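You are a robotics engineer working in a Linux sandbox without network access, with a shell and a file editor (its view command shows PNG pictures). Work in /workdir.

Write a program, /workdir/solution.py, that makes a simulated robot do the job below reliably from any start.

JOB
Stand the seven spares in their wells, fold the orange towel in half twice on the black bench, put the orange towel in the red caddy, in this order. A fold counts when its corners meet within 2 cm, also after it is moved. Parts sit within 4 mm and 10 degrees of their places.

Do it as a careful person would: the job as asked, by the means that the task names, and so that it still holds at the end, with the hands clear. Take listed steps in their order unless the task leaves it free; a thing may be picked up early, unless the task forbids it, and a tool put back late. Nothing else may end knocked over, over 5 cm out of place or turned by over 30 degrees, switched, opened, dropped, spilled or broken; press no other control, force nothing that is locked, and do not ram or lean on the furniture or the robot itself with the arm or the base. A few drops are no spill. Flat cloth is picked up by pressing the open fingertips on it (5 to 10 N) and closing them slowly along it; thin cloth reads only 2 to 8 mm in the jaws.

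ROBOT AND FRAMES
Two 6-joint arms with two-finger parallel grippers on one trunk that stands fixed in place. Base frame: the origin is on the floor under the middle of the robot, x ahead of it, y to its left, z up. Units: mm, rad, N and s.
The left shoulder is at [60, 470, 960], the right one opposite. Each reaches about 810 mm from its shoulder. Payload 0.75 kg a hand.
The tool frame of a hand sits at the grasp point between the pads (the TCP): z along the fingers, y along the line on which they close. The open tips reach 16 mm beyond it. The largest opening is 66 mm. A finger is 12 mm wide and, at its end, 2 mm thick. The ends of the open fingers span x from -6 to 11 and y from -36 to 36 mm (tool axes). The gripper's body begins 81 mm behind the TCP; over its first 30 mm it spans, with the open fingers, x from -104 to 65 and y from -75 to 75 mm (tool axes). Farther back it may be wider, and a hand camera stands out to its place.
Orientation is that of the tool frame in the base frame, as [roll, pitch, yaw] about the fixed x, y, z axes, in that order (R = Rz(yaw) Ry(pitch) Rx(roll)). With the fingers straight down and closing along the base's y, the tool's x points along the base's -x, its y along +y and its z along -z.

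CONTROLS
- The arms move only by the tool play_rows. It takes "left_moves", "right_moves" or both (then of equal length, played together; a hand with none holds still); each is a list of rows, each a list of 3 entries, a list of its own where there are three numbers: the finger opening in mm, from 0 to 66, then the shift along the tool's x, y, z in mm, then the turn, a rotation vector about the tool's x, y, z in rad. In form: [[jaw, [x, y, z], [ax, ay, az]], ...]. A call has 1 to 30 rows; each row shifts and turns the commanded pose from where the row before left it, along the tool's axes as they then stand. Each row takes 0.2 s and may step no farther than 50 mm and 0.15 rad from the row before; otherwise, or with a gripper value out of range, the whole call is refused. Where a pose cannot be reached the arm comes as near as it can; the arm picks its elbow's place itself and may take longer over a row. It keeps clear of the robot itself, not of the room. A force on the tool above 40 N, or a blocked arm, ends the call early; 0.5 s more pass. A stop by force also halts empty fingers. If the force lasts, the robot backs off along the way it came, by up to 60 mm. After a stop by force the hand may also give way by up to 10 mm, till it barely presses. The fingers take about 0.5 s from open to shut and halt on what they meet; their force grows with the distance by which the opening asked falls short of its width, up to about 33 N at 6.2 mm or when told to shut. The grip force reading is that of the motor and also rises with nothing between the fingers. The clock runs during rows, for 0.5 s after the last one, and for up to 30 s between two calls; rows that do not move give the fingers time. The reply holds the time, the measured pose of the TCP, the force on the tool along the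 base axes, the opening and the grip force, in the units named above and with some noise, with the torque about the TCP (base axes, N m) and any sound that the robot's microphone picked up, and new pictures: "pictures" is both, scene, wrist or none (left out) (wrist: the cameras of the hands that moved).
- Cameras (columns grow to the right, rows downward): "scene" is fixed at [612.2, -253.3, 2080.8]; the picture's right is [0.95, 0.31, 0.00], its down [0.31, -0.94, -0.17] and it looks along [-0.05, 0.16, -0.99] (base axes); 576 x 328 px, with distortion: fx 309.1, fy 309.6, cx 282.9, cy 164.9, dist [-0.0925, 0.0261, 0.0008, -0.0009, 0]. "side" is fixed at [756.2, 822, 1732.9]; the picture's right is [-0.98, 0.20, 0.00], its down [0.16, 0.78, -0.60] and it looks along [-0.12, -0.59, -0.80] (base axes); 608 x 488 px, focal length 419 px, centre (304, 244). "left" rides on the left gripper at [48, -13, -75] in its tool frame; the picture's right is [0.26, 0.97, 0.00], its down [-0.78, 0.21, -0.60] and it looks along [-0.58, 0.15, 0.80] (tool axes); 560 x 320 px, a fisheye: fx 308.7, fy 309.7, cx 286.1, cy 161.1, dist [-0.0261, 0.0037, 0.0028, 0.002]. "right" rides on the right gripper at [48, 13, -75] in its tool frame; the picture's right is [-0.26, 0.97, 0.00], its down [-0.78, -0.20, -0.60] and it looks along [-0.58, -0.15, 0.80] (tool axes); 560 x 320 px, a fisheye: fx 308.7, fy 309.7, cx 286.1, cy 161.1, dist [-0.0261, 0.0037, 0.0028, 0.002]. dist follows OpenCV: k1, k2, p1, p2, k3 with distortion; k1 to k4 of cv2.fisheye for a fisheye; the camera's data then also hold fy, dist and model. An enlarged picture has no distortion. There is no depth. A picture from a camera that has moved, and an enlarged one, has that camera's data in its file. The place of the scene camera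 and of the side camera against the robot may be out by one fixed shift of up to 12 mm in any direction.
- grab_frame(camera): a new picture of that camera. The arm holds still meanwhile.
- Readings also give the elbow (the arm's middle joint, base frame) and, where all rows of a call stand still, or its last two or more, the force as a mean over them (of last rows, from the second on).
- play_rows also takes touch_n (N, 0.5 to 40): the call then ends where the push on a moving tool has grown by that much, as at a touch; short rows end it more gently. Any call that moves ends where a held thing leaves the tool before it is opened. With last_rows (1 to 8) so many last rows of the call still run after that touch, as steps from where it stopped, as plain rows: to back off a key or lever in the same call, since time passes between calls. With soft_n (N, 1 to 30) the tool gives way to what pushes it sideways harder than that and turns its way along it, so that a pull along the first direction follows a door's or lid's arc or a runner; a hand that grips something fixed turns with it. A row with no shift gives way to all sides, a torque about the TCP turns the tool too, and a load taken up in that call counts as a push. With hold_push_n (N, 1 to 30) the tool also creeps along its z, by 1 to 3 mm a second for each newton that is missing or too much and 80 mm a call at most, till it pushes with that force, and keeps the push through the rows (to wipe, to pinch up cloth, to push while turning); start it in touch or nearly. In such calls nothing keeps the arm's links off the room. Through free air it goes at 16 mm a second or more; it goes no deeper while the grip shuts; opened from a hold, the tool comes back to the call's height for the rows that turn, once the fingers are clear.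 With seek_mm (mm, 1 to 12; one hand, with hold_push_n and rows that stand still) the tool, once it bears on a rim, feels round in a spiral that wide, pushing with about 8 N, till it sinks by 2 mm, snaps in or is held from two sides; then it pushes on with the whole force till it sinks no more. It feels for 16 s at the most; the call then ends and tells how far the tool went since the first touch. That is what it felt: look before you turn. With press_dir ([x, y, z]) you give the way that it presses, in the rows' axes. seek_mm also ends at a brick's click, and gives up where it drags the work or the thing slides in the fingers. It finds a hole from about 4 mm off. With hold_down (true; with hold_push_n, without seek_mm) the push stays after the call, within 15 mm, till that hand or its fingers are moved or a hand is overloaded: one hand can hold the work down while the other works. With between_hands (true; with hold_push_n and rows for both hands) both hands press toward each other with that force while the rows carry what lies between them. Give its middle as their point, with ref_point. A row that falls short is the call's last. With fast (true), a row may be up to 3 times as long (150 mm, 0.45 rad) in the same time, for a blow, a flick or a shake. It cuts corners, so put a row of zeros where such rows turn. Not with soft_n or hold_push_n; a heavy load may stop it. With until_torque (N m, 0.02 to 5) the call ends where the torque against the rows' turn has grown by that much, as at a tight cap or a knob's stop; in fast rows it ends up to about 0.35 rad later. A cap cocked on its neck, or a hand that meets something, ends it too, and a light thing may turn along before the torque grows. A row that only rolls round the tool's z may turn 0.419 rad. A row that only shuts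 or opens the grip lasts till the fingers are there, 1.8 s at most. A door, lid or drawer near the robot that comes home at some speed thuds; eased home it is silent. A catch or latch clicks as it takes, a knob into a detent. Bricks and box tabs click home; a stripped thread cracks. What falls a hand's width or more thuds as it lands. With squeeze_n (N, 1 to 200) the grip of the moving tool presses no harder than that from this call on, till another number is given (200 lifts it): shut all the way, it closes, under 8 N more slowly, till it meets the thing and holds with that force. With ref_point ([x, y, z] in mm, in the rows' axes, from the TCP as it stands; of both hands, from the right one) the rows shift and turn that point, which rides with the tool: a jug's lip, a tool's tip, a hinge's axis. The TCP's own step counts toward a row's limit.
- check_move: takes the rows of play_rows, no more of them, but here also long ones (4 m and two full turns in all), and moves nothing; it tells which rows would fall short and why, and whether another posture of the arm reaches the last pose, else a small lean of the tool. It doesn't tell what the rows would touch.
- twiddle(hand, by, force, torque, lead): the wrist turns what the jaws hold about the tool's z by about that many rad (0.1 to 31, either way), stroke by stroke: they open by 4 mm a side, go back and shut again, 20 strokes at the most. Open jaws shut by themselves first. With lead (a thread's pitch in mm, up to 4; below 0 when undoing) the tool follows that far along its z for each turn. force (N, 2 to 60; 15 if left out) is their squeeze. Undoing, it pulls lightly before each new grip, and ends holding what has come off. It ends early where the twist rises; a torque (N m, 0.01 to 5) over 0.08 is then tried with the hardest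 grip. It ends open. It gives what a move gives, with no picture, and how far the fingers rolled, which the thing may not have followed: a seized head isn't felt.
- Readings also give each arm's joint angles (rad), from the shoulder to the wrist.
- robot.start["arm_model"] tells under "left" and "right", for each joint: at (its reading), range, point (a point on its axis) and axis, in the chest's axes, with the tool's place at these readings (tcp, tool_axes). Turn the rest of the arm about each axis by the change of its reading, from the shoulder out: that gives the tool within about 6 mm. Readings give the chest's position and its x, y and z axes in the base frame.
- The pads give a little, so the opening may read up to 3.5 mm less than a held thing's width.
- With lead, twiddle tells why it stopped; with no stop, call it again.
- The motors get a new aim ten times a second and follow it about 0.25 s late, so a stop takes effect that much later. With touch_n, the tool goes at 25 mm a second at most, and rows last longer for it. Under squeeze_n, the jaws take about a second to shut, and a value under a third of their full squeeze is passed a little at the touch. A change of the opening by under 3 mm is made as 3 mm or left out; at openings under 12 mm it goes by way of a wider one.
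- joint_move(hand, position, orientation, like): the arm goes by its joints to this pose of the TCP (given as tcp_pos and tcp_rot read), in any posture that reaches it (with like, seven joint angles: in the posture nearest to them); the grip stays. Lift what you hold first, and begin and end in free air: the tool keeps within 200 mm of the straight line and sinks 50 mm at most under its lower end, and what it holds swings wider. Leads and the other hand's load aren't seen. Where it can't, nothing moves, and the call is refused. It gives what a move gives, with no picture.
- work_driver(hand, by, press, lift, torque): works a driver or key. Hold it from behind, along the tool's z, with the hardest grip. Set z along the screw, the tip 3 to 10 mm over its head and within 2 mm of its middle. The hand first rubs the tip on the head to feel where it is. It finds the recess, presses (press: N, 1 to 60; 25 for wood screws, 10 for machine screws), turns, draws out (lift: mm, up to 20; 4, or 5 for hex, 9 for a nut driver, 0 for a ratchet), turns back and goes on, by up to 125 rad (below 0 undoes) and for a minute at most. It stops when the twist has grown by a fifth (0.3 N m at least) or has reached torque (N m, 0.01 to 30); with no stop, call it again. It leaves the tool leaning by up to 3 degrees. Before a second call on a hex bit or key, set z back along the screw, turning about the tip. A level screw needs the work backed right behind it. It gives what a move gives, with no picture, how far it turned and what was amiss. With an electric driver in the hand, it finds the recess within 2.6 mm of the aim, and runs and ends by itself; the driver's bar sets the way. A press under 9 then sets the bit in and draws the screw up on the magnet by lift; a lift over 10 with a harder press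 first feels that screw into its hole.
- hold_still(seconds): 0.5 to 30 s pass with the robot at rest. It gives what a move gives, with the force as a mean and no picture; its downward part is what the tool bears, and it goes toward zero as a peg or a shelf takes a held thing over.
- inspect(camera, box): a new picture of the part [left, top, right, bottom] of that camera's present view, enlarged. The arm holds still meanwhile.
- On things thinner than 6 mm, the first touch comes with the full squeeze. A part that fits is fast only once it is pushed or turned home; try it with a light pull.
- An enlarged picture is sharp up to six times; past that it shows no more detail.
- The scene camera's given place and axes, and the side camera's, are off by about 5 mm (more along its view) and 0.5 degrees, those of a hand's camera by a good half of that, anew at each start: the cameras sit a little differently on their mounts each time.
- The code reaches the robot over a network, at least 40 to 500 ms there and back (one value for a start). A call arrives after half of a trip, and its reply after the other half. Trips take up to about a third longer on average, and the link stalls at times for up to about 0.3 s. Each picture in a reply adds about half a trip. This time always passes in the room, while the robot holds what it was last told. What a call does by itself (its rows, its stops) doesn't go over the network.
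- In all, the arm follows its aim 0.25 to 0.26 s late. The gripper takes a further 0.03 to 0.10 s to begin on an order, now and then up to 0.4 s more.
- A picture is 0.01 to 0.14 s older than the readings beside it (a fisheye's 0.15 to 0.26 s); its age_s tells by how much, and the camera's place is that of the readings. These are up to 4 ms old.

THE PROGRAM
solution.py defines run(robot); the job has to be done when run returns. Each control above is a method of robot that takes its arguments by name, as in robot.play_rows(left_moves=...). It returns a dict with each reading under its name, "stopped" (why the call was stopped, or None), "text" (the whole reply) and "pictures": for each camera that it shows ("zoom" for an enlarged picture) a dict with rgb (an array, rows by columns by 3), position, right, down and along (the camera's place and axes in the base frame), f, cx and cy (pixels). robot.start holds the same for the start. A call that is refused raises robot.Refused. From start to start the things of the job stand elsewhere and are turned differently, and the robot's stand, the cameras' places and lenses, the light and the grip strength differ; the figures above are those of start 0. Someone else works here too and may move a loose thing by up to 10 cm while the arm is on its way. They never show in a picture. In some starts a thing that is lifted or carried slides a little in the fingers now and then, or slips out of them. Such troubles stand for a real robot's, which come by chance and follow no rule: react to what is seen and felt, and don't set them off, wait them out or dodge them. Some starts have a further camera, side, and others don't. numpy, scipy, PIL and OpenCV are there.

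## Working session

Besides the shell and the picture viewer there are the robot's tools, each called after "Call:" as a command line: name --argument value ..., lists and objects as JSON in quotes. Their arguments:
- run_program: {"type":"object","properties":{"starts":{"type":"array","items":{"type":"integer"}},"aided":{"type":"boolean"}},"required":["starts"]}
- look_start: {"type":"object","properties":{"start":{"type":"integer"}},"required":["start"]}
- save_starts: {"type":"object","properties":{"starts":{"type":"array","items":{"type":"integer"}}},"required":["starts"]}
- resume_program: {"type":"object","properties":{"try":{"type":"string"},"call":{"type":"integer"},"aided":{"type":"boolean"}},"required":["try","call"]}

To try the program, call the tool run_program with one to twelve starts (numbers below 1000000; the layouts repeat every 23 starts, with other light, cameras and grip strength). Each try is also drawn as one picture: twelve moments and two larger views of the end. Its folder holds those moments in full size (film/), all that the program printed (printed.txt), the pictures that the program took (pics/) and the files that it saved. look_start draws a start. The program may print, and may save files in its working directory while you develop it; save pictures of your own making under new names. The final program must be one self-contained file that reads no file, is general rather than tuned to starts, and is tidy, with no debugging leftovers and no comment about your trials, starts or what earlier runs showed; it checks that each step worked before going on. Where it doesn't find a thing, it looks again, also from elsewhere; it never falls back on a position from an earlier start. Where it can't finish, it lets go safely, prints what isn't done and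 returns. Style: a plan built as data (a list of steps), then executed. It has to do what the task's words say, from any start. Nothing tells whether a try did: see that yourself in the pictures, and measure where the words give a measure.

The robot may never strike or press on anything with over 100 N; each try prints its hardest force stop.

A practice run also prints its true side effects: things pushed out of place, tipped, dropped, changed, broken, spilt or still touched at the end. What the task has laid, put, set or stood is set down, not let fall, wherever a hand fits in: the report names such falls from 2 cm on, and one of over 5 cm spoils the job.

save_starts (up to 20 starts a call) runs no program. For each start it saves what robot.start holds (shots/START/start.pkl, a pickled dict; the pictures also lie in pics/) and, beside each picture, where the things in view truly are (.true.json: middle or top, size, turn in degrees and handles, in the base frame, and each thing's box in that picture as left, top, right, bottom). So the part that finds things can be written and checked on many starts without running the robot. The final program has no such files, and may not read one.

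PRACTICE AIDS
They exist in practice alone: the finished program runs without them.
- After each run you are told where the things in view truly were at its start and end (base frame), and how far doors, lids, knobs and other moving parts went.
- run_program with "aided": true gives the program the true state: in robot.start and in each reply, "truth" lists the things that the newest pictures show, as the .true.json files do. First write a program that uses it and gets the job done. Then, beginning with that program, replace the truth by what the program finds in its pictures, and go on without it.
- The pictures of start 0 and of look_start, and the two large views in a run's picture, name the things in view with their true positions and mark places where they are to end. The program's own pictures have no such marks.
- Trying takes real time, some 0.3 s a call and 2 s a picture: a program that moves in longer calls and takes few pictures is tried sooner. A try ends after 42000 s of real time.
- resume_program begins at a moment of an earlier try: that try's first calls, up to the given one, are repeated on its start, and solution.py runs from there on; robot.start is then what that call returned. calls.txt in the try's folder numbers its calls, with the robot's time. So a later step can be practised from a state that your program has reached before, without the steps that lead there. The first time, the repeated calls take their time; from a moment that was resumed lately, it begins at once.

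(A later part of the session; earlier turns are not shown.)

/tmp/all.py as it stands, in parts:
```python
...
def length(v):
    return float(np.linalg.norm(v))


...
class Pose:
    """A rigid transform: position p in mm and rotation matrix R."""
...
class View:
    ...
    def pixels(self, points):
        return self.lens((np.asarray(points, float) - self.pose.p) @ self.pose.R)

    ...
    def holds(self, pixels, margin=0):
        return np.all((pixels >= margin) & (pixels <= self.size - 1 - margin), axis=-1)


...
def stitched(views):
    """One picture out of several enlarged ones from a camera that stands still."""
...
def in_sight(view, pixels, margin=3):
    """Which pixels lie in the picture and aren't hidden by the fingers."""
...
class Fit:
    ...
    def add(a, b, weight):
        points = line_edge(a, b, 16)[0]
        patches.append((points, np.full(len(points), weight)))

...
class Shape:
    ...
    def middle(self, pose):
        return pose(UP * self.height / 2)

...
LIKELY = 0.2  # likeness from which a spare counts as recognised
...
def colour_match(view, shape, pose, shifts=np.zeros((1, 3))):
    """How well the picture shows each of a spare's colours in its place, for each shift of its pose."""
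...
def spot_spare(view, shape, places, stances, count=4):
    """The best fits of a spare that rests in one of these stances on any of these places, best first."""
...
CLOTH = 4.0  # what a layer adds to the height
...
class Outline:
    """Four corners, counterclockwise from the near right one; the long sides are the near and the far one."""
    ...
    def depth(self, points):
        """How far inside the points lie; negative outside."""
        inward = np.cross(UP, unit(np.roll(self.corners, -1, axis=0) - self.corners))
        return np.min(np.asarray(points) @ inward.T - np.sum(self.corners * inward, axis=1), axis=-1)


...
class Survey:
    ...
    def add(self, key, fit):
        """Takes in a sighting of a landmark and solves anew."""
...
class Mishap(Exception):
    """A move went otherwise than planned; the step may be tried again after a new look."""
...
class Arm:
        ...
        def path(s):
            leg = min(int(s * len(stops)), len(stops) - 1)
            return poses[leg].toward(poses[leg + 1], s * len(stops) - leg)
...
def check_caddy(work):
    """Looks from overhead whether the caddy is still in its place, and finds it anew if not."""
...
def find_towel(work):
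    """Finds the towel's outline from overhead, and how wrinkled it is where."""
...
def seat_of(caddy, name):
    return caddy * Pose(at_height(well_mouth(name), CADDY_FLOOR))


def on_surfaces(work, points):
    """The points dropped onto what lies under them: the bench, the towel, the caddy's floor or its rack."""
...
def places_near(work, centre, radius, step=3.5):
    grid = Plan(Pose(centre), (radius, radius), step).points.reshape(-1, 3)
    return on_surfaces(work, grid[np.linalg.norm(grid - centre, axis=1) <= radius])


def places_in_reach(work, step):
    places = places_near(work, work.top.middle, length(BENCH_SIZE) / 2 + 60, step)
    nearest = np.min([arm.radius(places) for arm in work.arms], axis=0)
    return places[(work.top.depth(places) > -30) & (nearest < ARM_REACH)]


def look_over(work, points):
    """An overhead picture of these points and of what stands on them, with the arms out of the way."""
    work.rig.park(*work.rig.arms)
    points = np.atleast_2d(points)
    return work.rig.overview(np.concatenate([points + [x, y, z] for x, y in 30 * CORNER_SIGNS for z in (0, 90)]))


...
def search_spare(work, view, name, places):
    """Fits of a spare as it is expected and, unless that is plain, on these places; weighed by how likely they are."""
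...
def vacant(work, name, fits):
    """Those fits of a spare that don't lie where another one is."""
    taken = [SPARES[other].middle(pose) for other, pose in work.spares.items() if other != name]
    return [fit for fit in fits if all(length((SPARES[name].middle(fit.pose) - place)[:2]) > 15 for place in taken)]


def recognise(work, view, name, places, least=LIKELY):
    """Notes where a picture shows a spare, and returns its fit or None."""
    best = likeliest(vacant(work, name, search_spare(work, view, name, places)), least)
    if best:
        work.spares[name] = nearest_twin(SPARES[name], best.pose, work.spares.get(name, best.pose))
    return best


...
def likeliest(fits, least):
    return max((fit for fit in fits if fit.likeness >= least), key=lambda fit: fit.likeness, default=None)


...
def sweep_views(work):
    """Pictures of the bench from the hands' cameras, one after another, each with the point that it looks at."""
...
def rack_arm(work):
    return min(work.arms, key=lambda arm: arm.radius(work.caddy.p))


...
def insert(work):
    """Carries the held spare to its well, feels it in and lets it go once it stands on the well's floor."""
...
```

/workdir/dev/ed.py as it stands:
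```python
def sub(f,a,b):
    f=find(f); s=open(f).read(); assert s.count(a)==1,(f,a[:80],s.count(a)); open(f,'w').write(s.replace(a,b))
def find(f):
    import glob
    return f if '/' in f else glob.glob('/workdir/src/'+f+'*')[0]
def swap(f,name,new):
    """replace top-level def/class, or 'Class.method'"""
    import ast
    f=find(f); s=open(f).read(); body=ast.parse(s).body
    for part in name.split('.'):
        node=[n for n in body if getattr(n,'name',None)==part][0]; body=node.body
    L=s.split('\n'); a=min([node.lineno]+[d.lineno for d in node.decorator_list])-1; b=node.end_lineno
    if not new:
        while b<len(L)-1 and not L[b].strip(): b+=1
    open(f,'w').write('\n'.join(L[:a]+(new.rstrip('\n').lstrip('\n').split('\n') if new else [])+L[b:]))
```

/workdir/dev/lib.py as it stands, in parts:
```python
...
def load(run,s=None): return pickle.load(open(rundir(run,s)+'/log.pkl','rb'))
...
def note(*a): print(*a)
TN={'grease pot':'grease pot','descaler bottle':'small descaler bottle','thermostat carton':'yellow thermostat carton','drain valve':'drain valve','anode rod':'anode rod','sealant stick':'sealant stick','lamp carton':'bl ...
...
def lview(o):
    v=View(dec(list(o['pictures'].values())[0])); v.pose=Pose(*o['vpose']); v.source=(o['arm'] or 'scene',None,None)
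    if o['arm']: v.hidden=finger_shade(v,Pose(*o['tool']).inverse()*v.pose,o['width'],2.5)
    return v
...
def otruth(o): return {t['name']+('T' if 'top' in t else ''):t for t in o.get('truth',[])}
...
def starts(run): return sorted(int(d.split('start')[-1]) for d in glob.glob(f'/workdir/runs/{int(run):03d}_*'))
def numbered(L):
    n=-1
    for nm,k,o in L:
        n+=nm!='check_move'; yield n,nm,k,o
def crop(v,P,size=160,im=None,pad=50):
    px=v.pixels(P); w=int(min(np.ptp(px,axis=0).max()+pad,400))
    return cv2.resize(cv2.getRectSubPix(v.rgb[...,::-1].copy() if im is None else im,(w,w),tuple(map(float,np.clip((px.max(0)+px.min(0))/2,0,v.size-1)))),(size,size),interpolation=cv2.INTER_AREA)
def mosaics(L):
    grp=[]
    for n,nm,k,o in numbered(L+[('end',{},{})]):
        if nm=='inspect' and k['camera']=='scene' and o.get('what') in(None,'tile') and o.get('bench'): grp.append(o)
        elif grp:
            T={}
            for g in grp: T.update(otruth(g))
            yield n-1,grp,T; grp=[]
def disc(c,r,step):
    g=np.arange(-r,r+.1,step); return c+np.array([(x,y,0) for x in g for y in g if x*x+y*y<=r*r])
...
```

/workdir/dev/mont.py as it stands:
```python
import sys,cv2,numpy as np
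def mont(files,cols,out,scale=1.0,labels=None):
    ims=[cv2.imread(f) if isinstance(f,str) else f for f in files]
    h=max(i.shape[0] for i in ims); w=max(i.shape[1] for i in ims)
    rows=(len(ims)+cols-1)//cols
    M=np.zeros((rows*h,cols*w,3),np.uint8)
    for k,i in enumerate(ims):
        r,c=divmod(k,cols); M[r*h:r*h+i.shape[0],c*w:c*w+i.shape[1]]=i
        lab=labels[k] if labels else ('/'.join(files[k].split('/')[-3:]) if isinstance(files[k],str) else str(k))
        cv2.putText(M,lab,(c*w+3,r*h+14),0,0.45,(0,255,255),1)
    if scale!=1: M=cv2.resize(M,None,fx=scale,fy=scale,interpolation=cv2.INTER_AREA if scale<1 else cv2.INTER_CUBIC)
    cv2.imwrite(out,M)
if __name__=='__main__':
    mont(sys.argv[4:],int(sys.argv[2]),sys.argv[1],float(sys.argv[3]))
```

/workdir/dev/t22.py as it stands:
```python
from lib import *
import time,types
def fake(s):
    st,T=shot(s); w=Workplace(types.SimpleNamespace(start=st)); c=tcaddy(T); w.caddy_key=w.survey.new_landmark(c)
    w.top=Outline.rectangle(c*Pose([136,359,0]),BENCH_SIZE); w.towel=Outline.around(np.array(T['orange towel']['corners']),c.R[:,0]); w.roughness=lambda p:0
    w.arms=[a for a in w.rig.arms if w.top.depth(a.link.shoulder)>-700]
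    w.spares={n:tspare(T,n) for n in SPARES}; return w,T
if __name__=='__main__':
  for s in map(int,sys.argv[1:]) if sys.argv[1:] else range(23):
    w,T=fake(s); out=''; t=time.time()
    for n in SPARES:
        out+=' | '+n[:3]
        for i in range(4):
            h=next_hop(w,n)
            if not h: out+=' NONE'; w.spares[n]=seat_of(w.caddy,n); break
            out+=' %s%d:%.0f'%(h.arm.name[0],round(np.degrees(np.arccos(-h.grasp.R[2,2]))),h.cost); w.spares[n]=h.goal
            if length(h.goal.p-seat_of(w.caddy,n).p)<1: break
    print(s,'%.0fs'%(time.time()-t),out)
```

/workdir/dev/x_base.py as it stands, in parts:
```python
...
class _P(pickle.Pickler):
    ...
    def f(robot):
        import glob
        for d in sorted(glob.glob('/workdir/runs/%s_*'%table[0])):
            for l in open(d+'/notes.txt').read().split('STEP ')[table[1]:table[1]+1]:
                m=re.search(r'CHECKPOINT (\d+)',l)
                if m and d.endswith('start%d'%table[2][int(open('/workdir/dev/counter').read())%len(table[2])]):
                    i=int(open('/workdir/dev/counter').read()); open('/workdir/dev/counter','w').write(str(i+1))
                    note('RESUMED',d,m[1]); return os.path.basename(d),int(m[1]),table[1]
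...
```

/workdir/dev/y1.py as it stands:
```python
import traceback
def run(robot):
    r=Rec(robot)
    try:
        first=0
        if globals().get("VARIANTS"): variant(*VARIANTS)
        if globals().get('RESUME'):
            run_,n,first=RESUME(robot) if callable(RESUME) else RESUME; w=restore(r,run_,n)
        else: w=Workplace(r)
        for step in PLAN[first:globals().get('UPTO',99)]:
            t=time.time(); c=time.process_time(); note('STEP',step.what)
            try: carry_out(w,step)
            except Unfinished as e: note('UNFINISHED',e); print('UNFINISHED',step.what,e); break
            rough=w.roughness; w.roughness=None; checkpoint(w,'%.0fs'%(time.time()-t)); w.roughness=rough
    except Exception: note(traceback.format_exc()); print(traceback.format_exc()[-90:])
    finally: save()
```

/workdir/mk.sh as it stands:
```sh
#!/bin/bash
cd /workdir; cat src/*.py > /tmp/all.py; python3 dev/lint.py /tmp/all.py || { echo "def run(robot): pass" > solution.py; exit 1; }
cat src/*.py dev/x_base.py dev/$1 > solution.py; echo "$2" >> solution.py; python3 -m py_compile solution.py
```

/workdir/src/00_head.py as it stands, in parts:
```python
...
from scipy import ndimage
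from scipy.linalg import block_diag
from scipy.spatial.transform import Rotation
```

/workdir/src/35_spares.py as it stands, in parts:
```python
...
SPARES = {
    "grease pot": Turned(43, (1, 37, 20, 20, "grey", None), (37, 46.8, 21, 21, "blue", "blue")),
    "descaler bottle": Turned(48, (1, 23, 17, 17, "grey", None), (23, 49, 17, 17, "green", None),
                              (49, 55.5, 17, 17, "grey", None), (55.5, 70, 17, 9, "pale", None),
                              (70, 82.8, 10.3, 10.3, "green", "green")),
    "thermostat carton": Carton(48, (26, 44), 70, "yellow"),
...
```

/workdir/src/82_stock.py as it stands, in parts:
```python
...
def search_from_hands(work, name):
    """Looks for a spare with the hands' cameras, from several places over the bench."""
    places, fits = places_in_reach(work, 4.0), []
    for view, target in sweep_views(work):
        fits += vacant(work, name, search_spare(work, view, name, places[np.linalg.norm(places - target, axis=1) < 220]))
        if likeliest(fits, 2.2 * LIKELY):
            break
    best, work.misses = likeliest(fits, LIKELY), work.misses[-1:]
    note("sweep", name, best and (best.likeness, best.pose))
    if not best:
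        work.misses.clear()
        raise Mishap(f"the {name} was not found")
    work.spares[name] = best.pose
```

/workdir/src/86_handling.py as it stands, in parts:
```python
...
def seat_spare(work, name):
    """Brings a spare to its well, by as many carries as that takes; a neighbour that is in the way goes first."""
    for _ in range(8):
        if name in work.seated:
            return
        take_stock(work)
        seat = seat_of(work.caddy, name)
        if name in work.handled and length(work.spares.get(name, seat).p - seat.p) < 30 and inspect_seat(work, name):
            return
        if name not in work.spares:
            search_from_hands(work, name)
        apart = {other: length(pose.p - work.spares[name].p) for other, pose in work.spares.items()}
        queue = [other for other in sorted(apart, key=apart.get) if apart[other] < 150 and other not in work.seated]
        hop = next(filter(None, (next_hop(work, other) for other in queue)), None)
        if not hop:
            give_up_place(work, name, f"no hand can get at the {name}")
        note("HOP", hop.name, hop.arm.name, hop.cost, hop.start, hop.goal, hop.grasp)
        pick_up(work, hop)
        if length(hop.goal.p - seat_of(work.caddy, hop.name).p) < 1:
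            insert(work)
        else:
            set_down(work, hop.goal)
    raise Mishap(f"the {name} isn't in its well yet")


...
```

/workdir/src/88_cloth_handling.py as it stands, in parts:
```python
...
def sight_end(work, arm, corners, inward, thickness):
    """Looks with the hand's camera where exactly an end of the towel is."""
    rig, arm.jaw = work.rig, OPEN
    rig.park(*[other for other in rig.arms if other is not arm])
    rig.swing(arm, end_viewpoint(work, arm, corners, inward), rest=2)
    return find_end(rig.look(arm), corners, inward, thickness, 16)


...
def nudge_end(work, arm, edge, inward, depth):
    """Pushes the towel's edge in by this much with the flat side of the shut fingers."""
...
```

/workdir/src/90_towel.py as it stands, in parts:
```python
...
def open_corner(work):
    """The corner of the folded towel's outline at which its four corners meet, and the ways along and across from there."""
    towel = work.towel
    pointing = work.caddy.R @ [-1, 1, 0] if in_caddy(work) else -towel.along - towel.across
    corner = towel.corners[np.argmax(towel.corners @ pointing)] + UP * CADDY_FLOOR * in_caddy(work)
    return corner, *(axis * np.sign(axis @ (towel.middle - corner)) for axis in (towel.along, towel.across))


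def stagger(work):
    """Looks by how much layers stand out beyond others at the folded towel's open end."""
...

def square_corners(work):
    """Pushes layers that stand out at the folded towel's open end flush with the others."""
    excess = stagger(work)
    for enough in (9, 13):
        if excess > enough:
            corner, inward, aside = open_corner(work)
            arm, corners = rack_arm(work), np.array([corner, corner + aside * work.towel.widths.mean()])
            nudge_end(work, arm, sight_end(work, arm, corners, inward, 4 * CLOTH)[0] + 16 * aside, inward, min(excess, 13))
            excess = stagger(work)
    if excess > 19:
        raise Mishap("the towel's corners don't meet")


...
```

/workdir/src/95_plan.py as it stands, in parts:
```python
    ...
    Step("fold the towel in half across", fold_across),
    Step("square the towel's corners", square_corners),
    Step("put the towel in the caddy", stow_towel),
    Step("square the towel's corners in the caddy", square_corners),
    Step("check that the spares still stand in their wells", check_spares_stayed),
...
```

```bash
cd /workdir/dev; sed -n '/^SPARES/,$p' ../src/35_spares.py | grep -A2 drain; cat > t67.py <<'E'
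from lib import *
nm=sys.argv[1]; ims=[];lab=[]; sh=SPARES[nm]
for a in sys.argv[2:]:
    r,s=a.split(':'); L=load(r,s); C={'scene':[],'hand':[]}
    for n,_,k,o in numbered(L):
        if o['pictures'] and o.get('vpose') and o.get('bench') and TN[nm] in otruth(o) and n>38:
            t=otruth(o)[TN[nm]]; kind='scene' if k['camera']=='scene' else 'hand'
            if len(C[kind])>(0 if kind=='scene' else 12): continue
            v=lview(o)
            if v.holds(v.pixels(t['centre']),30) and (v.focal[0]>1200 if kind=='scene' else length(v.pose.p-t['centre'])<420 and in_sight(v,v.pixels(np.array([t['centre']]))).all()): C[kind].append((n,v,t))
    for n,v,t in C['scene']+C['hand'][::4][:3]:
        P=disc(np.array(t['centre'][:2]+[t['foot_top_z'][0]]),14,3.); F=spot_spare(v,sh,P,['standing']); f=F[0] if F else None
        pose=f.pose if f else Pose(P.mean(0))
        ims.append(crop(v,pose(sh.creases[0]),size=170,pad=12)); lab.append('%s e%.2f c%.2f'%(s,f.score if f else 0,colour_match(v,sh,pose)[0]))
mont(ims,8,'/workdir/view/a.png',labels=lab)
E
python3 t67.py "drain valve" 67:144 67:152 67:156 67:155
```

```text
    "drain valve": Turned(42, (1, 26, 14, 14, "yellow", None), (26, 38, 14.8, 14.8, "yellow", "yellow"),
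                          (38, 47.5, 3, 3, "yellow", None), (47.5, 53.5, 15, 15, "red", None),
                          (53.5, 56, 15, 13.1, "red", "red"), clearness=0.75),
```

View /workdir/view/a.png

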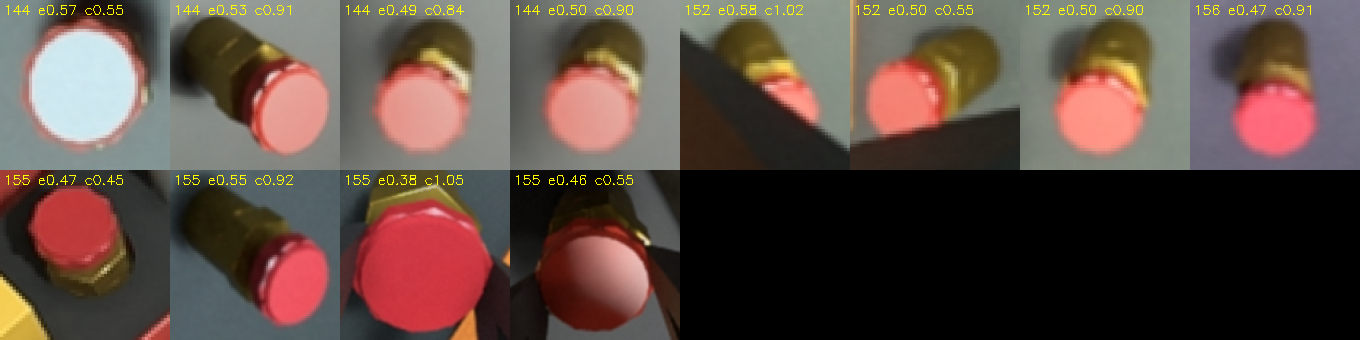

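```bash
cd /workdir && for s in 144 152 156; do grep " found " runs/067_start$s/notes.txt | head -7 | sed 's/.*found //; s/\]\[.*//' | tr -s ' ' | tr '\n' ';'; echo; done; grep -n "work.spares" src/84_hops.py | cut -c1-170; for s in 151 158; do sed -n '/STEP square the towel.s corners$/,$p' runs/067_start$s/notes.txt | grep -E "STEP|TRUE|stagger|squared" | cut -d' ' -f2- | uniq | cut -c1-75 | awk '!s[$0]++' | grep -v "check that"; done
```

```text
sealant stick (0.64 [449.6 452. 738.6;thermostat carton (0.63 [718.7 202.3 738.2;grease pot (0.61 [505.2 281.5 738.5;descaler bottle (0.61 [430.1 314.8 738.6;anode rod (0.54 [319.2 337.7 738.5;lamp carton (0.35 [395.1 441.9 738.5;drain valve None;
lamp carton (0.58 [455.7 531.3 745.9;anode rod (0.58 [624.7 219.1 746.1;sealant stick (0.44 [468.6 363.3 745.9;thermostat carton (0.49 [481.8 592.3 745.8;descaler bottle (0.38 [544.9 492.1 745.9;grease pot (0.35 [405.1 322.8 745.8;drain valve None;
sealant stick (0.59 [500.6 349.1 737.9;grease pot (0.48 [276.4 308.6 737.8;anode rod (0.47 [374.1 412.3 737.8;thermostat carton (0.43 [615. 381.1 737.8;lamp carton (0.38 [560.1 413.9 737.9;descaler bottle (0.37 [411.7 282. 738. ;drain valve None;
13:    things = [pose(SPARES[name].spots[0]) for name, pose in work.spares.items() if name != but]
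71:    starts = twins(shape, work.spares[name])
72:    for arm, (grasp, cost) in itertools.product(arms or work.arms, grasps(work, shape, work.spares[name])):
92:    for other, pose in work.spares.items():
101:    shape, pose, arms = SPARES[name], work.spares[name], work.arms
STEP square the towel's corners
TRUE ((314 52 7) (318 49 1) (312 57 19) (318 41 15)) 0.27 gaps (5 17 10 12 
stagger 16.00 9.93
squared 13 [-0.4 -1.9 -2. ]
TRUE ((313 56 6) (318 50 1) (308 61 18) (316 48 19)) 0.27 gaps (8 15 15 9 7
stagger 13.50 4.64
squared 13 [ 1.4 -3.3 -2. ]
TRUE ((313 58 6) (319 57 1) (307 65 22) (312 54 13)) 0.27 gaps (6 12 14 4 9
stagger 8.00 -1.73
STEP put the towel in the caddy
TRUE ((399 -325 11) (399 -325 5) (402 -319 22) (388 -327 20)) 0.27 gaps (0 
STEP square the towel's corners in the caddy
stagger 15.00 0.00
squared 13 [-2.4 -1.3 -1.9]
TRUE ((402 -322 11) (401 -324 5) (407 -317 33) (397 -322 17)) 0.27 gaps (2 
stagger 9.00 0.00
STEP square the towel's corners
TRUE ((321 29 7) (326 27 2) (315 36 18) (313 20 13)) 0.27 gaps (5 16 14 12 
stagger 16.50 11.30
squared 13 [ 1.5 -1.1 -0.9]
TRUE ((320 32 7) (327 32 2) (314 41 27) (312 26 12)) 0.27 gaps (7 15 16 10 
stagger 12.00 4.15
STEP put the towel in the caddy
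TRUE ((286 -355 11) (284 -355 6) (289 -350 23) (271 -349 18)) 0.27 gaps (2 
STEP square the towel's corners in the caddy
stagger 16.50 0.00
squared 13 [-1.1 -0.6 -0.7]
TRUE ((286 -354 11) (283 -355 6) (297 -351 42) (283 -350 17)) 0.27 gaps (3 
stagger 8.00 0.00
```

```bash
cd /workdir && sed -i 's/\.handled\b/.verified/g' src/*.py && python3 - <<'E'
import sys; sys.path.insert(0,'dev')
from ed import *
sub('80','''        self.spares, self.seated, self.verified = {}, set(), set()
''','''        self.spares, self.seated = {}, set()
        self.verified = set()  # the spares that were told from the others from close by
''')
swap('82','take_stock','''
def best_together(fits):
    """Of each spare's fits, the one that makes all spares most likely together, with no two in one place."""
    names, spots, table = list(fits), [], {}
    for row, name in enumerate(names):
        for fit in sorted(fits[name], key=lambda fit: -fit.likeness):
            spots.append(SPARES[name].middle(fit.pose)[:2])
            table.setdefault((row, next(i for i, spot in enumerate(spots) if length(spot - spots[-1]) < 24)), fit)
    gains = np.zeros((len(names), len(spots)))
    for cell, fit in table.items():
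        gains[cell] = math.sqrt(fit.likeness)
    return {names[cell[0]]: table[cell] for cell in zip(*linear_sum_assignment(-gains)) if cell in table}


def forget_unverified(work):
    work.spares = {name: pose for name, pose in work.spares.items() if name in work.verified}


def find_missing(work):
    """Searches all of the bench from overhead for the spares whose places aren't known for sure."""
    forget_unverified(work)
    view, places, fits = look_over(work, places_in_reach(work, 40.0)), places_in_reach(work, 4.0), {}
    for name in SPARES:
        if name not in work.spares:
            least = LIKELY * min(0.8 + 0.3 * sum(other == name for other, _ in work.misses), 1.8)
            fits[name] = [fit for fit in vacant(work, name, search_spare(work, view, name, places)) if fit.likeness >= least]
    for name, fit in best_together(fits).items():
        note("found", name, (fit.likeness, fit.pose))
        work.spares[name] = fit.pose


def take_stock(work):
    """Looks from overhead where the caddy and the towel are, and the spares that aren't in their wells yet."""
    check_caddy(work)
    find_towel(work)
    work.spares.update({name: seat_of(work.caddy, name) for name in work.seated})
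    expected = {name: SPARES[name].middle(pose) for name, pose in work.spares.items() if name not in work.seated}
    if expected:
        view = look_over(work, on_surfaces(work, list(expected.values())))
        for name, place in expected.items():
            if not recognise(work, view, name, places_near(work, place, 15)):
                note("stock", name, None)
                del work.spares[name]
    if len(work.spares) < len(SPARES):
        find_missing(work)
''')
sub('82','''    places, fits = places_in_reach(work, 4.0), []
    for view, target in sweep_views(work):''','''    forget_unverified(work)
    places, fits = places_in_reach(work, 4.0), []
    for view, target in sweep_views(work):''')
sub('82','''    best, work.misses = likeliest(fits, LIKELY), work.misses[-1:]
''','''    best = likeliest(fits, 1.2 * LIKELY)
''')
sub('82','''        raise Mishap(f"the {name} was not found")
    work.spares[name] = best.pose
''','''        raise Mishap(f"the {name} was not found")
    work.spares[name] = best.pose
    work.verified.add(name)
    find_missing(work)
''')
sub('00','from scipy.linalg import block_diag\n','from scipy.linalg import block_diag\nfrom scipy.optimize import linear_sum_assignment\n')
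swap('90','square_corners','''
def square_corners(work, *allowances):
    """Pushes in layers that stand out at the folded towel's open end, once for each allowance that they pass."""
    excess = stagger(work)
    for allowance in allowances:
        if excess > allowance:
            corner, inward, aside = open_corner(work)
            arm, corners = rack_arm(work), np.array([corner, corner + aside * work.towel.widths.mean()])
            edge = sight_end(work, arm, corners, inward, 4 * CLOTH)[0] + 16 * aside
            nudge_end(work, arm, edge, inward, min(excess - allowance + 8, 13))
            excess = stagger(work)
    if excess > 19:
        raise Mishap("the towel's corners don't meet")
''')
sub('95','''corners", square_corners),''','''corners", square_corners, (10, 14)),''')
sub('95','''caddy", square_corners),''','''caddy", square_corners, (17, 17)),''')
E
sed -i 's/\.handled\b/.verified/g' dev/t22.py; ./mk.sh y1.py "TRIES=8"; cd dev; cat > t68.py <<'E'
"""first full overview of each run through find_missing"""
from lib import *
import lib
from t22 import fake
lib.note=lambda *a:None
D=[(r,s) for r in map(int,sys.argv[2:]) for s in starts(r)][int(sys.argv[1])::2]; ok=0
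for r,s in D:
    try: L=load(r,s)[:75]
    except Exception: continue
    M=[m for m in mosaics(L) if len(m[1])>9]
    if not M: continue
    n,grp,T=M[0]; w,T0=fake(s%23); v=stitched([lview(o) for o in grp]); w.survey['bench'][0]=grp[0]['bench']
    w.towel=Outline([o for _,_,o in L if o.get('what')=='towel'][0]['corners']); w.spares={}; w.verified=set()
    lib.look_over=lambda *a:v; find_missing(w)
    bad=[(nm,nm in w.spares and w.spares[nm].p[:2].round()) for nm in SPARES if nm not in w.spares or length(w.spares[nm].p[:2]-T0[TN[nm]]['centre'][:2])>20]
    ok+=not bad
    if bad: print(r,s,bad)
print('ok',ok,'of',len(D))
E
for i in 0 1; do OMP_NUM_THREADS=1 python3 t68.py $i 46 60 64 67 2>&1 | tail -5 & done; wait
```

```text
Traceback (most recent call last):
  File "/workdir/dev/t68.py", line 13, in <module>
    w.towel=Outline([o for _,_,o in L if o.get('what')=='towel'][0]['corners']); w.spares={}; w.verified=set()
                    ~~~~~~~~~~~~~~~~~~~~~~~~~~~~~~~~~~~~~~~~~~~~^^^
IndexError: list index out of range
Traceback (most recent call last):
  File "/workdir/dev/t68.py", line 13, in <module>
    w.towel=Outline([o for _,_,o in L if o.get('what')=='towel'][0]['corners']); w.spares={}; w.verified=set()
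                    ~~~~~~~~~~~~~~~~~~~~~~~~~~~~~~~~~~~~~~~~~~~~^^^
IndexError: list index out of range
```

```bash
cd /workdir/dev; sed -i "s/if o.get('what')=='towel'\]/if np.shape(o.get('corners'))==(4,3)]/" t68.py; for i in 0 1; do OMP_NUM_THREADS=1 python3 t68.py $i 46 60 64 67 2>&1 | tail -5 | cut -c1-200 & done; wait
```

```text
64 140 [('grease pot', array([643., 461.])), ('descaler bottle', array([375., 480.])), ('thermostat carton', array([560., 267.])), ('drain valve', array([546., 516.])), ('anode rod', array([480., 326.
64 146 [('drain valve', array([ 501., -200.]))]
ok 12 of 21
67 153 [('grease pot', array([558., 585.])), ('descaler bottle', array([603., 355.])), ('thermostat carton', array([420., 522.])), ('drain valve', array([267., 410.])), ('anode rod', array([285., 483.
ok 13 of 20
```

```bash
cd /workdir && python3 - <<'E'
import sys; sys.path.insert(0,'dev')
from ed import *
sub('82','name not in work.verified and work.towel.depth(fit.pose.p) > -10','name not in work.verified and on_surfaces(work, fit.pose.p)[2] > work.bench')
E
./mk.sh y1.py "TRIES=8"; cd dev; OMP_NUM_THREADS=1 python3 t68.py 1 67 2>&1 | tail -3 | cut -c1-100
```

```text
ok 4 of 5
```

Call:
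run_program --starts '[144,152,156,162,164,165,168,171,173,177]' --aided true

```text
start 144: the program ran to its end; ended at 1059 s after 605 calls; force stops 0; side effects: none; picture: runs/068_start144/film.png
truly, at the start (base frame, mm): grease pot middle [499.0, 285.0, 761.0], turned 77.0 degrees; small descaler bottle middle [423.0, 320.0, 779.0], turned -180.0 degrees; yellow thermostat carton middle [712.0, 207.0, 772.0], turned -84.0 degrees; drain valve middle [442.0, 455.0, 765.0], turned -147.0 degrees; anode rod middle [312.0, 341.0, 785.0], turned -107.0 degrees; sealant stick middle [575.0, 544.0, 773.0], turned 19.0 degrees; blue lamp carton middle [388.0, 443.0, 764.0], turned 57.0 degrees; orange towel middle [418.0, 7.0, 742.0], its own corners [[288.0, -191.0, 740.0], [541.0, -193.0, 742.0], [543.0, 205.0, 740.0], [299.0, 208.0, 740.0]], 97% lying open; black bench top [586.0, -19.0, 737.0], turned -94.0 degrees; red caddy top [425.0, -405.0, 741.0], turned -94.0 degrees; red caddy middle [428.0, -369.0, 752.0], turned -94.0 degrees
truly, at the end (base frame, mm): grease pot middle [575.0, -267.0, 765.0], turned -167.0 degrees; small descaler bottle middle [521.0, -264.0, 783.0], turned 55.0 degrees; yellow thermostat carton middle [474.0, -261.0, 776.0], turned 87.0 degrees; drain valve middle [427.0, -257.0, 769.0], turned 50.0 degrees; anode rod middle [382.0, -254.0, 789.0], turned 128.0 degrees; sealant stick middle [339.0, -251.0, 777.0], turned -135.0 degrees; blue lamp carton middle [294.0, -249.0, 768.0], turned -93.0 degrees; orange towel middle [421.0, -401.0, 752.0], its own corners [[322.0, -346.0, 750.0], [326.0, -345.0, 744.0], [327.0, -351.0, 764.0], [317.0, -348.0, 757.0]], 27% lying open; black bench top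 [586.0, -19.0, 737.0], turned -94.0 degrees; red caddy top [425.0, -405.0, 741.0], turned -94.0 degrees

start 152: the program ran to its end; ended at 941 s after 606 calls; force stops 0; side effects: none; picture: runs/068_start152/film.png
truly, at the start (base frame, mm): grease pot middle [398.0, 328.0, 768.0], turned 32.0 degrees; small descaler bottle middle [536.0, 499.0, 786.0], turned 172.0 degrees; yellow thermostat carton middle [472.0, 599.0, 779.0], turned 177.0 degrees; drain valve middle [461.0, 368.0, 772.0], turned 48.0 degrees; anode rod middle [294.0, 340.0, 792.0], turned -89.0 degrees; sealant stick middle [619.0, 225.0, 780.0], turned 8.0 degrees; blue lamp carton middle [447.0, 537.0, 771.0], turned 163.0 degrees; orange towel middle [422.0, 102.0, 748.0], its own corners [[328.0, -115.0, 747.0], [577.0, -74.0, 749.0], [511.0, 318.0, 747.0], [270.0, 279.0, 747.0]], 96% lying open; black bench top [619.0, 60.0, 744.0], turned -83.0 degrees; red caddy top [530.0, -349.0, 748.0], turned -83.0 degrees; red caddy middle [526.0, -313.0, 759.0], turned -83.0 degrees
truly, at the end (base frame, mm): grease pot middle [651.0, -186.0, 772.0], turned -22.0 degrees; small descaler bottle middle [598.0, -193.0, 790.0], turned 88.0 degrees; yellow thermostat carton middle [551.0, -199.0, 783.0], turned 97.0 degrees; drain valve middle [504.0, -204.0, 776.0], turned -21.0 degrees; anode rod middle [460.0, -208.0, 796.0], turned -142.0 degrees; sealant stick middle [418.0, -213.0, 784.0], turned -29.0 degrees; blue lamp carton middle [373.0, -218.0, 775.0], turned 97.0 degrees; orange towel middle [525.0, -347.0, 759.0], its own corners [[423.0, -312.0, 756.0], [422.0, -311.0, 750.0], [426.0, -310.0, 768.0], [413.0, -316.0, 763.0]], 26% lying open; black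 bench top [619.0, 60.0, 744.0], turned -83.0 degrees; red caddy top [530.0, -349.0, 748.0], turned -83.0 degrees

start 156: the program ran to its end; ended at 1111 s after 614 calls; force stops 0; side effects: none; picture: runs/068_start156/film.png
truly, at the start (base frame, mm): grease pot middle [275.0, 309.0, 760.0], turned 30.0 degrees; small descaler bottle middle [410.0, 282.0, 778.0], turned -123.0 degrees; yellow thermostat carton middle [614.0, 379.0, 771.0], turned 113.0 degrees; drain valve middle [499.0, 349.0, 764.0], turned 36.0 degrees; anode rod middle [373.0, 412.0, 785.0], turned -57.0 degrees; sealant stick middle [589.0, 477.0, 772.0], turned -57.0 degrees; blue lamp carton middle [559.0, 413.0, 764.0], turned -156.0 degrees; orange towel middle [461.0, 39.0, 741.0], its own corners [[296.0, -131.0, 739.0], [544.0, -180.0, 742.0], [621.0, 210.0, 739.0], [381.0, 258.0, 739.0]], 97% lying open; black bench top [568.0, -21.0, 736.0], turned -94.0 degrees; red caddy top [407.0, -407.0, 740.0], turned -94.0 degrees
truly, at the end (base frame, mm): grease pot middle [556.0, -269.0, 764.0], turned 1.0 degrees; small descaler bottle middle [503.0, -266.0, 782.0], turned 174.0 degrees; yellow thermostat carton middle [455.0, -262.0, 775.0], turned 86.0 degrees; drain valve middle [408.0, -260.0, 768.0], turned -58.0 degrees; anode rod middle [364.0, -256.0, 789.0], turned -128.0 degrees; sealant stick middle [321.0, -253.0, 776.0], turned -149.0 degrees; blue lamp carton middle [277.0, -251.0, 768.0], turned 87.0 degrees; orange towel middle [409.0, -398.0, 752.0], its own corners [[314.0, -347.0, 749.0], [311.0, -349.0, 743.0], [315.0, -352.0, 761.0], [299.0, -358.0, 758.0]], 26% lying open; black bench top [568.0, -21.0, 736.0], turned -94.0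 degrees; red caddy top [407.0, -407.0, 740.0], turned -94.0 degrees; red caddy middle [409.0, -371.0, 751.0], turned -94.0 degrees
While trying to stand the anode rod in its well: the left hand lost its hold

start 162: the program ran to its end; ended at 884 s after 605 calls; force stops 0; side effects: none; picture: runs/068_start162/film.png
truly, at the start (base frame, mm): grease pot middle [609.0, 338.0, 773.0], turned 177.0 degrees; small descaler bottle middle [305.0, 315.0, 791.0], turned -118.0 degrees; yellow thermostat carton middle [424.0, 338.0, 784.0], turned -13.0 degrees; drain valve middle [415.0, 518.0, 777.0], turned 112.0 degrees; anode rod middle [431.0, 416.0, 797.0], turned -47.0 degrees; sealant stick middle [582.0, 497.0, 785.0], turned -133.0 degrees; blue lamp carton middle [466.0, 516.0, 776.0], turned 95.0 degrees; orange towel middle [422.0, 80.0, 753.0], its own corners [[326.0, -136.0, 752.0], [576.0, -97.0, 754.0], [514.0, 296.0, 752.0], [272.0, 259.0, 752.0]], 97% lying open; black bench top [631.0, 43.0, 749.0], turned -85.0 degrees; red caddy top [531.0, -363.0, 753.0], turned -85.0 degrees; red caddy middle [528.0, -327.0, 764.0], turned -85.0 degrees
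truly, at the end (base frame, mm): grease pot middle [657.0, -204.0, 777.0], turned 107.0 degrees; small descaler bottle middle [603.0, -208.0, 795.0], turned -173.0 degrees; yellow thermostat carton middle [557.0, -212.0, 788.0], turned -86.0 degrees; drain valve middle [510.0, -217.0, 781.0], turned 5.0 degrees; anode rod middle [465.0, -221.0, 801.0], turned -103.0 degrees; sealant stick middle [423.0, -224.0, 789.0], turned 127.0 degrees; blue lamp carton middle [378.0, -228.0, 780.0], turned 6.0 degrees; orange towel middle [527.0, -362.0, 764.0], its own corners [[422.0, -327.0, 761.0], [423.0, -327.0, 756.0], [430.0, -317.0, 772.0], [416.0, -317.0, 767.0]], 28% lying open; black bench top [631.0, 43.0, 749.0], turned -85.0 degrees; red caddy top [531.0, -363.0, 753.0], turned -85.0 degrees

start 164: the program ran to its end; ended at 1098 s after 640 calls; force stops 0; side effects: none; picture: runs/068_start164/film.png
truly, at the start (base frame, mm): grease pot middle [379.0, 482.0, 755.0], turned -90.0 degrees; small descaler bottle middle [553.0, 282.0, 773.0], turned -37.0 degrees; yellow thermostat carton middle [680.0, 249.0, 766.0], turned -58.0 degrees; drain valve middle [676.0, 334.0, 759.0], turned 17.0 degrees; anode rod middle [475.0, 347.0, 779.0], turned -121.0 degrees; sealant stick middle [421.0, 428.0, 767.0], turned -96.0 degrees; blue lamp carton middle [394.0, 297.0, 758.0], turned 23.0 degrees; orange towel middle [459.0, 49.0, 736.0], its own corners [[358.0, -165.0, 734.0], [608.0, -132.0, 736.0], [555.0, 262.0, 734.0], [313.0, 231.0, 734.0]], 97% lying open; black bench top [593.0, -2.0, 731.0], turned -92.0 degrees; red caddy top [445.0, -394.0, 735.0], turned -92.0 degrees; red caddy middle [446.0, -358.0, 746.0], turned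 -92.0 degrees
truly, at the end (base frame, mm): grease pot middle [590.0, -251.0, 759.0], turned 162.0 degrees; small descaler bottle middle [536.0, -249.0, 777.0], turned -99.0 degrees; yellow thermostat carton middle [489.0, -248.0, 770.0], turned -92.0 degrees; drain valve middle [440.0, -246.0, 763.0], turned -91.0 degrees; anode rod middle [396.0, -246.0, 783.0], turned 162.0 degrees; sealant stick middle [354.0, -244.0, 771.0], turned 155.0 degrees; blue lamp carton middle [309.0, -242.0, 762.0], turned -1.0 degrees; orange towel middle [443.0, -392.0, 747.0], its own corners [[341.0, -349.0, 744.0], [349.0, -336.0, 738.0], [346.0, -338.0, 755.0], [341.0, -340.0, 749.0]], 26% lying open; black bench top [593.0, -2.0, 731.0], turned -92.0 degrees; red caddy top [445.0, -394.0, 735.0], turned -92.0 degrees

start 165: the program ran to its end; ended at 888 s after 583 calls; force stops 0; side effects: none; picture: runs/068_start165/film.png
truly, at the start (base frame, mm): grease pot middle [520.0, 324.0, 772.0], turned 46.0 degrees; small descaler bottle middle [389.0, 492.0, 790.0], turned 40.0 degrees; yellow thermostat carton middle [491.0, 441.0, 783.0], turned 123.0 degrees; drain valve middle [394.0, 573.0, 777.0], turned 87.0 degrees; anode rod middle [375.0, 393.0, 797.0], turned -94.0 degrees; sealant stick middle [802.0, 421.0, 784.0], turned -34.0 degrees; blue lamp carton middle [672.0, 435.0, 776.0], turned 19.0 degrees; orange towel middle [549.0, 50.0, 753.0], its own corners [[439.0, -160.0, 751.0], [691.0, -138.0, 754.0], [654.0, 259.0, 751.0], [411.0, 237.0, 751.0]], 97% lying open; black bench top [688.0, 28.0, 748.0], turned -89.0 degrees; red caddy top [559.0, -370.0, 752.0], turned -89.0 degrees; red caddy middle [559.0, -334.0, 763.0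], turned -89.0 degrees
truly, at the end (base frame, mm): grease pot middle [695.0, -220.0, 776.0], turned -13.0 degrees; small descaler bottle middle [643.0, -222.0, 794.0], turned -64.0 degrees; yellow thermostat carton middle [595.0, -223.0, 787.0], turned -89.0 degrees; drain valve middle [547.0, -224.0, 780.0], turned -9.0 degrees; anode rod middle [504.0, -223.0, 801.0], turned -167.0 degrees; sealant stick middle [461.0, -225.0, 788.0], turned -63.0 degrees; blue lamp carton middle [417.0, -224.0, 780.0], turned -89.0 degrees; orange towel middle [548.0, 51.0, 753.0], its own corners [[437.0, -157.0, 751.0], [692.0, -134.0, 754.0], [625.0, 258.0, 751.0], [439.0, 240.0, 752.0]], 91% lying open; black bench top [688.0, 28.0, 748.0], turned -89.0 degrees; red caddy top [560.0, -370.0, 752.0], turned -89.0 degrees
While trying to fold the towel in half along its length: the right hand has no hold of the towel
While trying to fold the towel in half along its length: the right hand has no hold of the towel
UNFINISHED fold the towel in half along its length the towel doesn't lie flat

start 168: the program ran to its end; ended at 1023 s after 634 calls; force stops 0; side effects: none; picture: runs/068_start168/film.png
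truly, at the start (base frame, mm): grease pot middle [394.0, 276.0, 771.0], turned 18.0 degrees; small descaler bottle middle [441.0, 398.0, 789.0], turned 7.0 degrees; yellow thermostat carton middle [599.0, 276.0, 782.0], turned -148.0 degrees; drain valve middle [595.0, 352.0, 775.0], turned -19.0 degrees; anode rod middle [381.0, 449.0, 796.0], turned -53.0 degrees; sealant stick middle [328.0, 491.0, 783.0], turned 149.0 degrees; blue lamp carton middle [569.0, 402.0, 775.0], turned 153.0 degrees; orange towel middle [449.0, 17.0, 752.0], its own corners [[331.0, -188.0, 750.0], [583.0, -176.0, 752.0], [562.0, 222.0, 750.0], [318.0, 210.0, 750.0]], 97% lying open; black bench top [574.0, -6.0, 747.0], turned -92.0 degrees; red caddy top [428.0, -398.0, 751.0], turned -92.0 degrees; red caddy middle [429.0, -362.0, 762.0], turned -92.0 degrees; rumpled blue t-shirt middle [524.0, 1031.0, 757.0], its own corners (two of the hem, then the upper outer ends) [[674.0, 1258.0, 749.0], [544.0, 1445.0, 750.0], [311.0, 1032.0, 754.0], [666.0, 687.0, 748.0]], the middle of its top edge [327.0, 833.0, 749.0], 53% lying open
truly, at the end (base frame, mm): grease pot middle [572.0, -254.0, 775.0], turned -43.0 degrees; small descaler bottle middle [517.0, -252.0, 793.0], turned -53.0 degrees; yellow thermostat carton middle [469.0, -253.0, 786.0], turned -92.0 degrees; drain valve middle [423.0, -251.0, 779.0], turned -82.0 degrees; anode rod middle [379.0, -248.0, 800.0], turned -97.0 degrees; sealant stick middle [335.0, -248.0, 787.0], turned 57.0 degrees; blue lamp carton middle [290.0, -245.0, 779.0], turned 88.0 degrees; orange towel middle [423.0, -397.0, 763.0], its own corners [[328.0, -341.0, 759.0], [326.0, -344.0, 754.0], [331.0, -343.0, 771.0], [317.0, -350.0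, 769.0]], 27% lying open; black bench top [574.0, -6.0, 747.0], turned -92.0 degrees; red caddy top [428.0, -398.0, 751.0], turned -92.0 degrees; red caddy middle [429.0, -362.0, 762.0], turned -92.0 degrees

start 171: the program ran to its end; ended at 1258 s after 634 calls; force stops 0; side effects: none; picture: runs/068_start171/film.png
truly, at the start (base frame, mm): grease pot middle [331.0, 346.0, 755.0], turned 78.0 degrees; small descaler bottle middle [394.0, 554.0, 773.0], turned -109.0 degrees; yellow thermostat carton middle [540.0, 447.0, 766.0], turned -114.0 degrees; drain valve middle [315.0, 418.0, 759.0], turned -159.0 degrees; anode rod middle [503.0, 359.0, 779.0], turned -93.0 degrees; sealant stick middle [426.0, 327.0, 767.0], turned 92.0 degrees; blue lamp carton middle [445.0, 471.0, 758.0], turned 170.0 degrees; orange towel middle [454.0, 78.0, 735.0], its own corners [[359.0, -140.0, 734.0], [609.0, -99.0, 736.0], [543.0, 294.0, 734.0], [302.0, 255.0, 734.0]], 97% lying open; black bench top [628.0, 54.0, 731.0], turned -84.0 degrees; red caddy top [535.0, -354.0, 735.0], turned -84.0 degrees; red caddy middle [531.0, -318.0, 746.0], turned -84.0 degrees
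truly, at the end (base frame, mm): grease pot middle [659.0, -195.0, 759.0], turned 61.0 degrees; small descaler bottle middle [606.0, -200.0, 777.0], turned 152.0 degrees; yellow thermostat carton middle [559.0, -203.0, 770.0], turned 95.0 degrees; drain valve middle [510.0, -209.0, 763.0], turned 73.0 degrees; anode rod middle [467.0, -213.0, 783.0], turned -148.0 degrees; sealant stick middle [424.0, -218.0, 771.0], turned 67.0 degrees; blue lamp carton middle [380.0, -221.0, 762.0], turned 96.0 degrees; orange towel middle [521.0, -356.0, 746.0], its own corners [[416.0, -319.0, 744.0], [417.0, -319.0, 738.0], [419.0, -320.0, 756.0], [412.0, -319.0, 750.0]], 27% lying open; black bench top [628.0, 54.0, 731.0], turned -84.0 degrees; red caddy top [535.0, -354.0, 735.0], turned -84.0 degrees
While trying to stand the grease pot in its well: the grease pot lies otherwise than it seemed

start 173: the program ran to its end; ended at 880 s after 600 calls; force stops 0; side effects: none; picture: runs/068_start173/film.png
truly, at the start (base frame, mm): grease pot middle [695.0, 418.0, 760.0], turned -14.0 degrees; small descaler bottle middle [304.0, 258.0, 778.0], turned -155.0 degrees; yellow thermostat carton middle [543.0, 450.0, 771.0], turned -68.0 degrees; drain valve middle [341.0, 362.0, 764.0], turned 165.0 degrees; anode rod middle [501.0, 248.0, 784.0], turned -63.0 degrees; sealant stick middle [453.0, 283.0, 772.0], turned -33.0 degrees; blue lamp carton middle [443.0, 368.0, 763.0], turned -79.0 degrees; orange towel middle [395.0, -3.0, 740.0], its own corners [[258.0, -196.0, 739.0], [511.0, -207.0, 741.0], [526.0, 191.0, 739.0], [282.0, 201.0, 739.0]], 97% lying open; black bench top [569.0, -67.0, 736.0], turned -96.0 degrees; red caddy top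 [391.0, -446.0, 740.0], turned -96.0 degrees; red caddy middle [395.0, -410.0, 751.0], turned -96.0 degrees
truly, at the end (base frame, mm): grease pot middle [546.0, -314.0, 764.0], turned -105.0 degrees; small descaler bottle middle [493.0, -309.0, 782.0], turned 154.0 degrees; yellow thermostat carton middle [446.0, -303.0, 775.0], turned 84.0 degrees; drain valve middle [399.0, -300.0, 768.0], turned 52.0 degrees; anode rod middle [354.0, -293.0, 788.0], turned -130.0 degrees; sealant stick middle [312.0, -289.0, 776.0], turned -92.0 degrees; blue lamp carton middle [267.0, -285.0, 767.0], turned 176.0 degrees; orange towel middle [392.0, -443.0, 752.0], its own corners [[301.0, -385.0, 748.0], [304.0, -385.0, 743.0], [300.0, -387.0, 760.0], [294.0, -384.0, 755.0]], 26% lying open; black bench top [569.0, -67.0, 736.0], turned -96.0 degrees; red caddy top [391.0, -446.0, 740.0], turned -96.0 degrees; red caddy middle [395.0, -410.0, 751.0], turned -96.0 degrees

start 177: the program ran to its end; ended at 1081 s after 599 calls; force stops 0; side effects: none; picture: runs/068_start177/film.png
truly, at the start (base frame, mm): grease pot middle [526.0, 411.0, 764.0], turned 21.0 degrees; small descaler bottle middle [477.0, 337.0, 782.0], turned 155.0 degrees; yellow thermostat carton middle [586.0, 277.0, 775.0], turned 13.0 degrees; drain valve middle [336.0, 286.0, 769.0], turned -19.0 degrees; anode rod middle [386.0, 355.0, 789.0], turned -59.0 degrees; sealant stick middle [493.0, 263.0, 776.0], turned -97.0 degrees; blue lamp carton middle [386.0, 251.0, 768.0], turned -53.0 degrees; orange towel middle [482.0, -49.0, 745.0], its own corners [[363.0, -254.0, 743.0], [616.0, -242.0, 746.0], [596.0, 156.0, 743.0], [352.0, 145.0, 743.0]], 97% lying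 open; black bench top [612.0, -85.0, 740.0], turned -94.0 degrees; red caddy top [450.0, -471.0, 744.0], turned -94.0 degrees; red caddy middle [452.0, -435.0, 755.0], turned -94.0 degrees
truly, at the end (base frame, mm): grease pot middle [599.0, -334.0, 768.0], turned -42.0 degrees; small descaler bottle middle [546.0, -329.0, 786.0], turned 169.0 degrees; yellow thermostat carton middle [499.0, -328.0, 779.0], turned -94.0 degrees; drain valve middle [452.0, -323.0, 772.0], turned -124.0 degrees; anode rod middle [407.0, -319.0, 793.0], turned -63.0 degrees; sealant stick middle [364.0, -318.0, 780.0], turned -144.0 degrees; blue lamp carton middle [320.0, -314.0, 772.0], turned -93.0 degrees; orange towel middle [446.0, -474.0, 756.0], its own corners [[354.0, -415.0, 753.0], [353.0, -414.0, 747.0], [358.0, -415.0, 765.0], [345.0, -413.0, 761.0]], 27% lying open; black bench top [612.0, -85.0, 740.0], turned -94.0 degrees; red caddy top [450.0, -471.0, 744.0], turned -94.0 degrees
```

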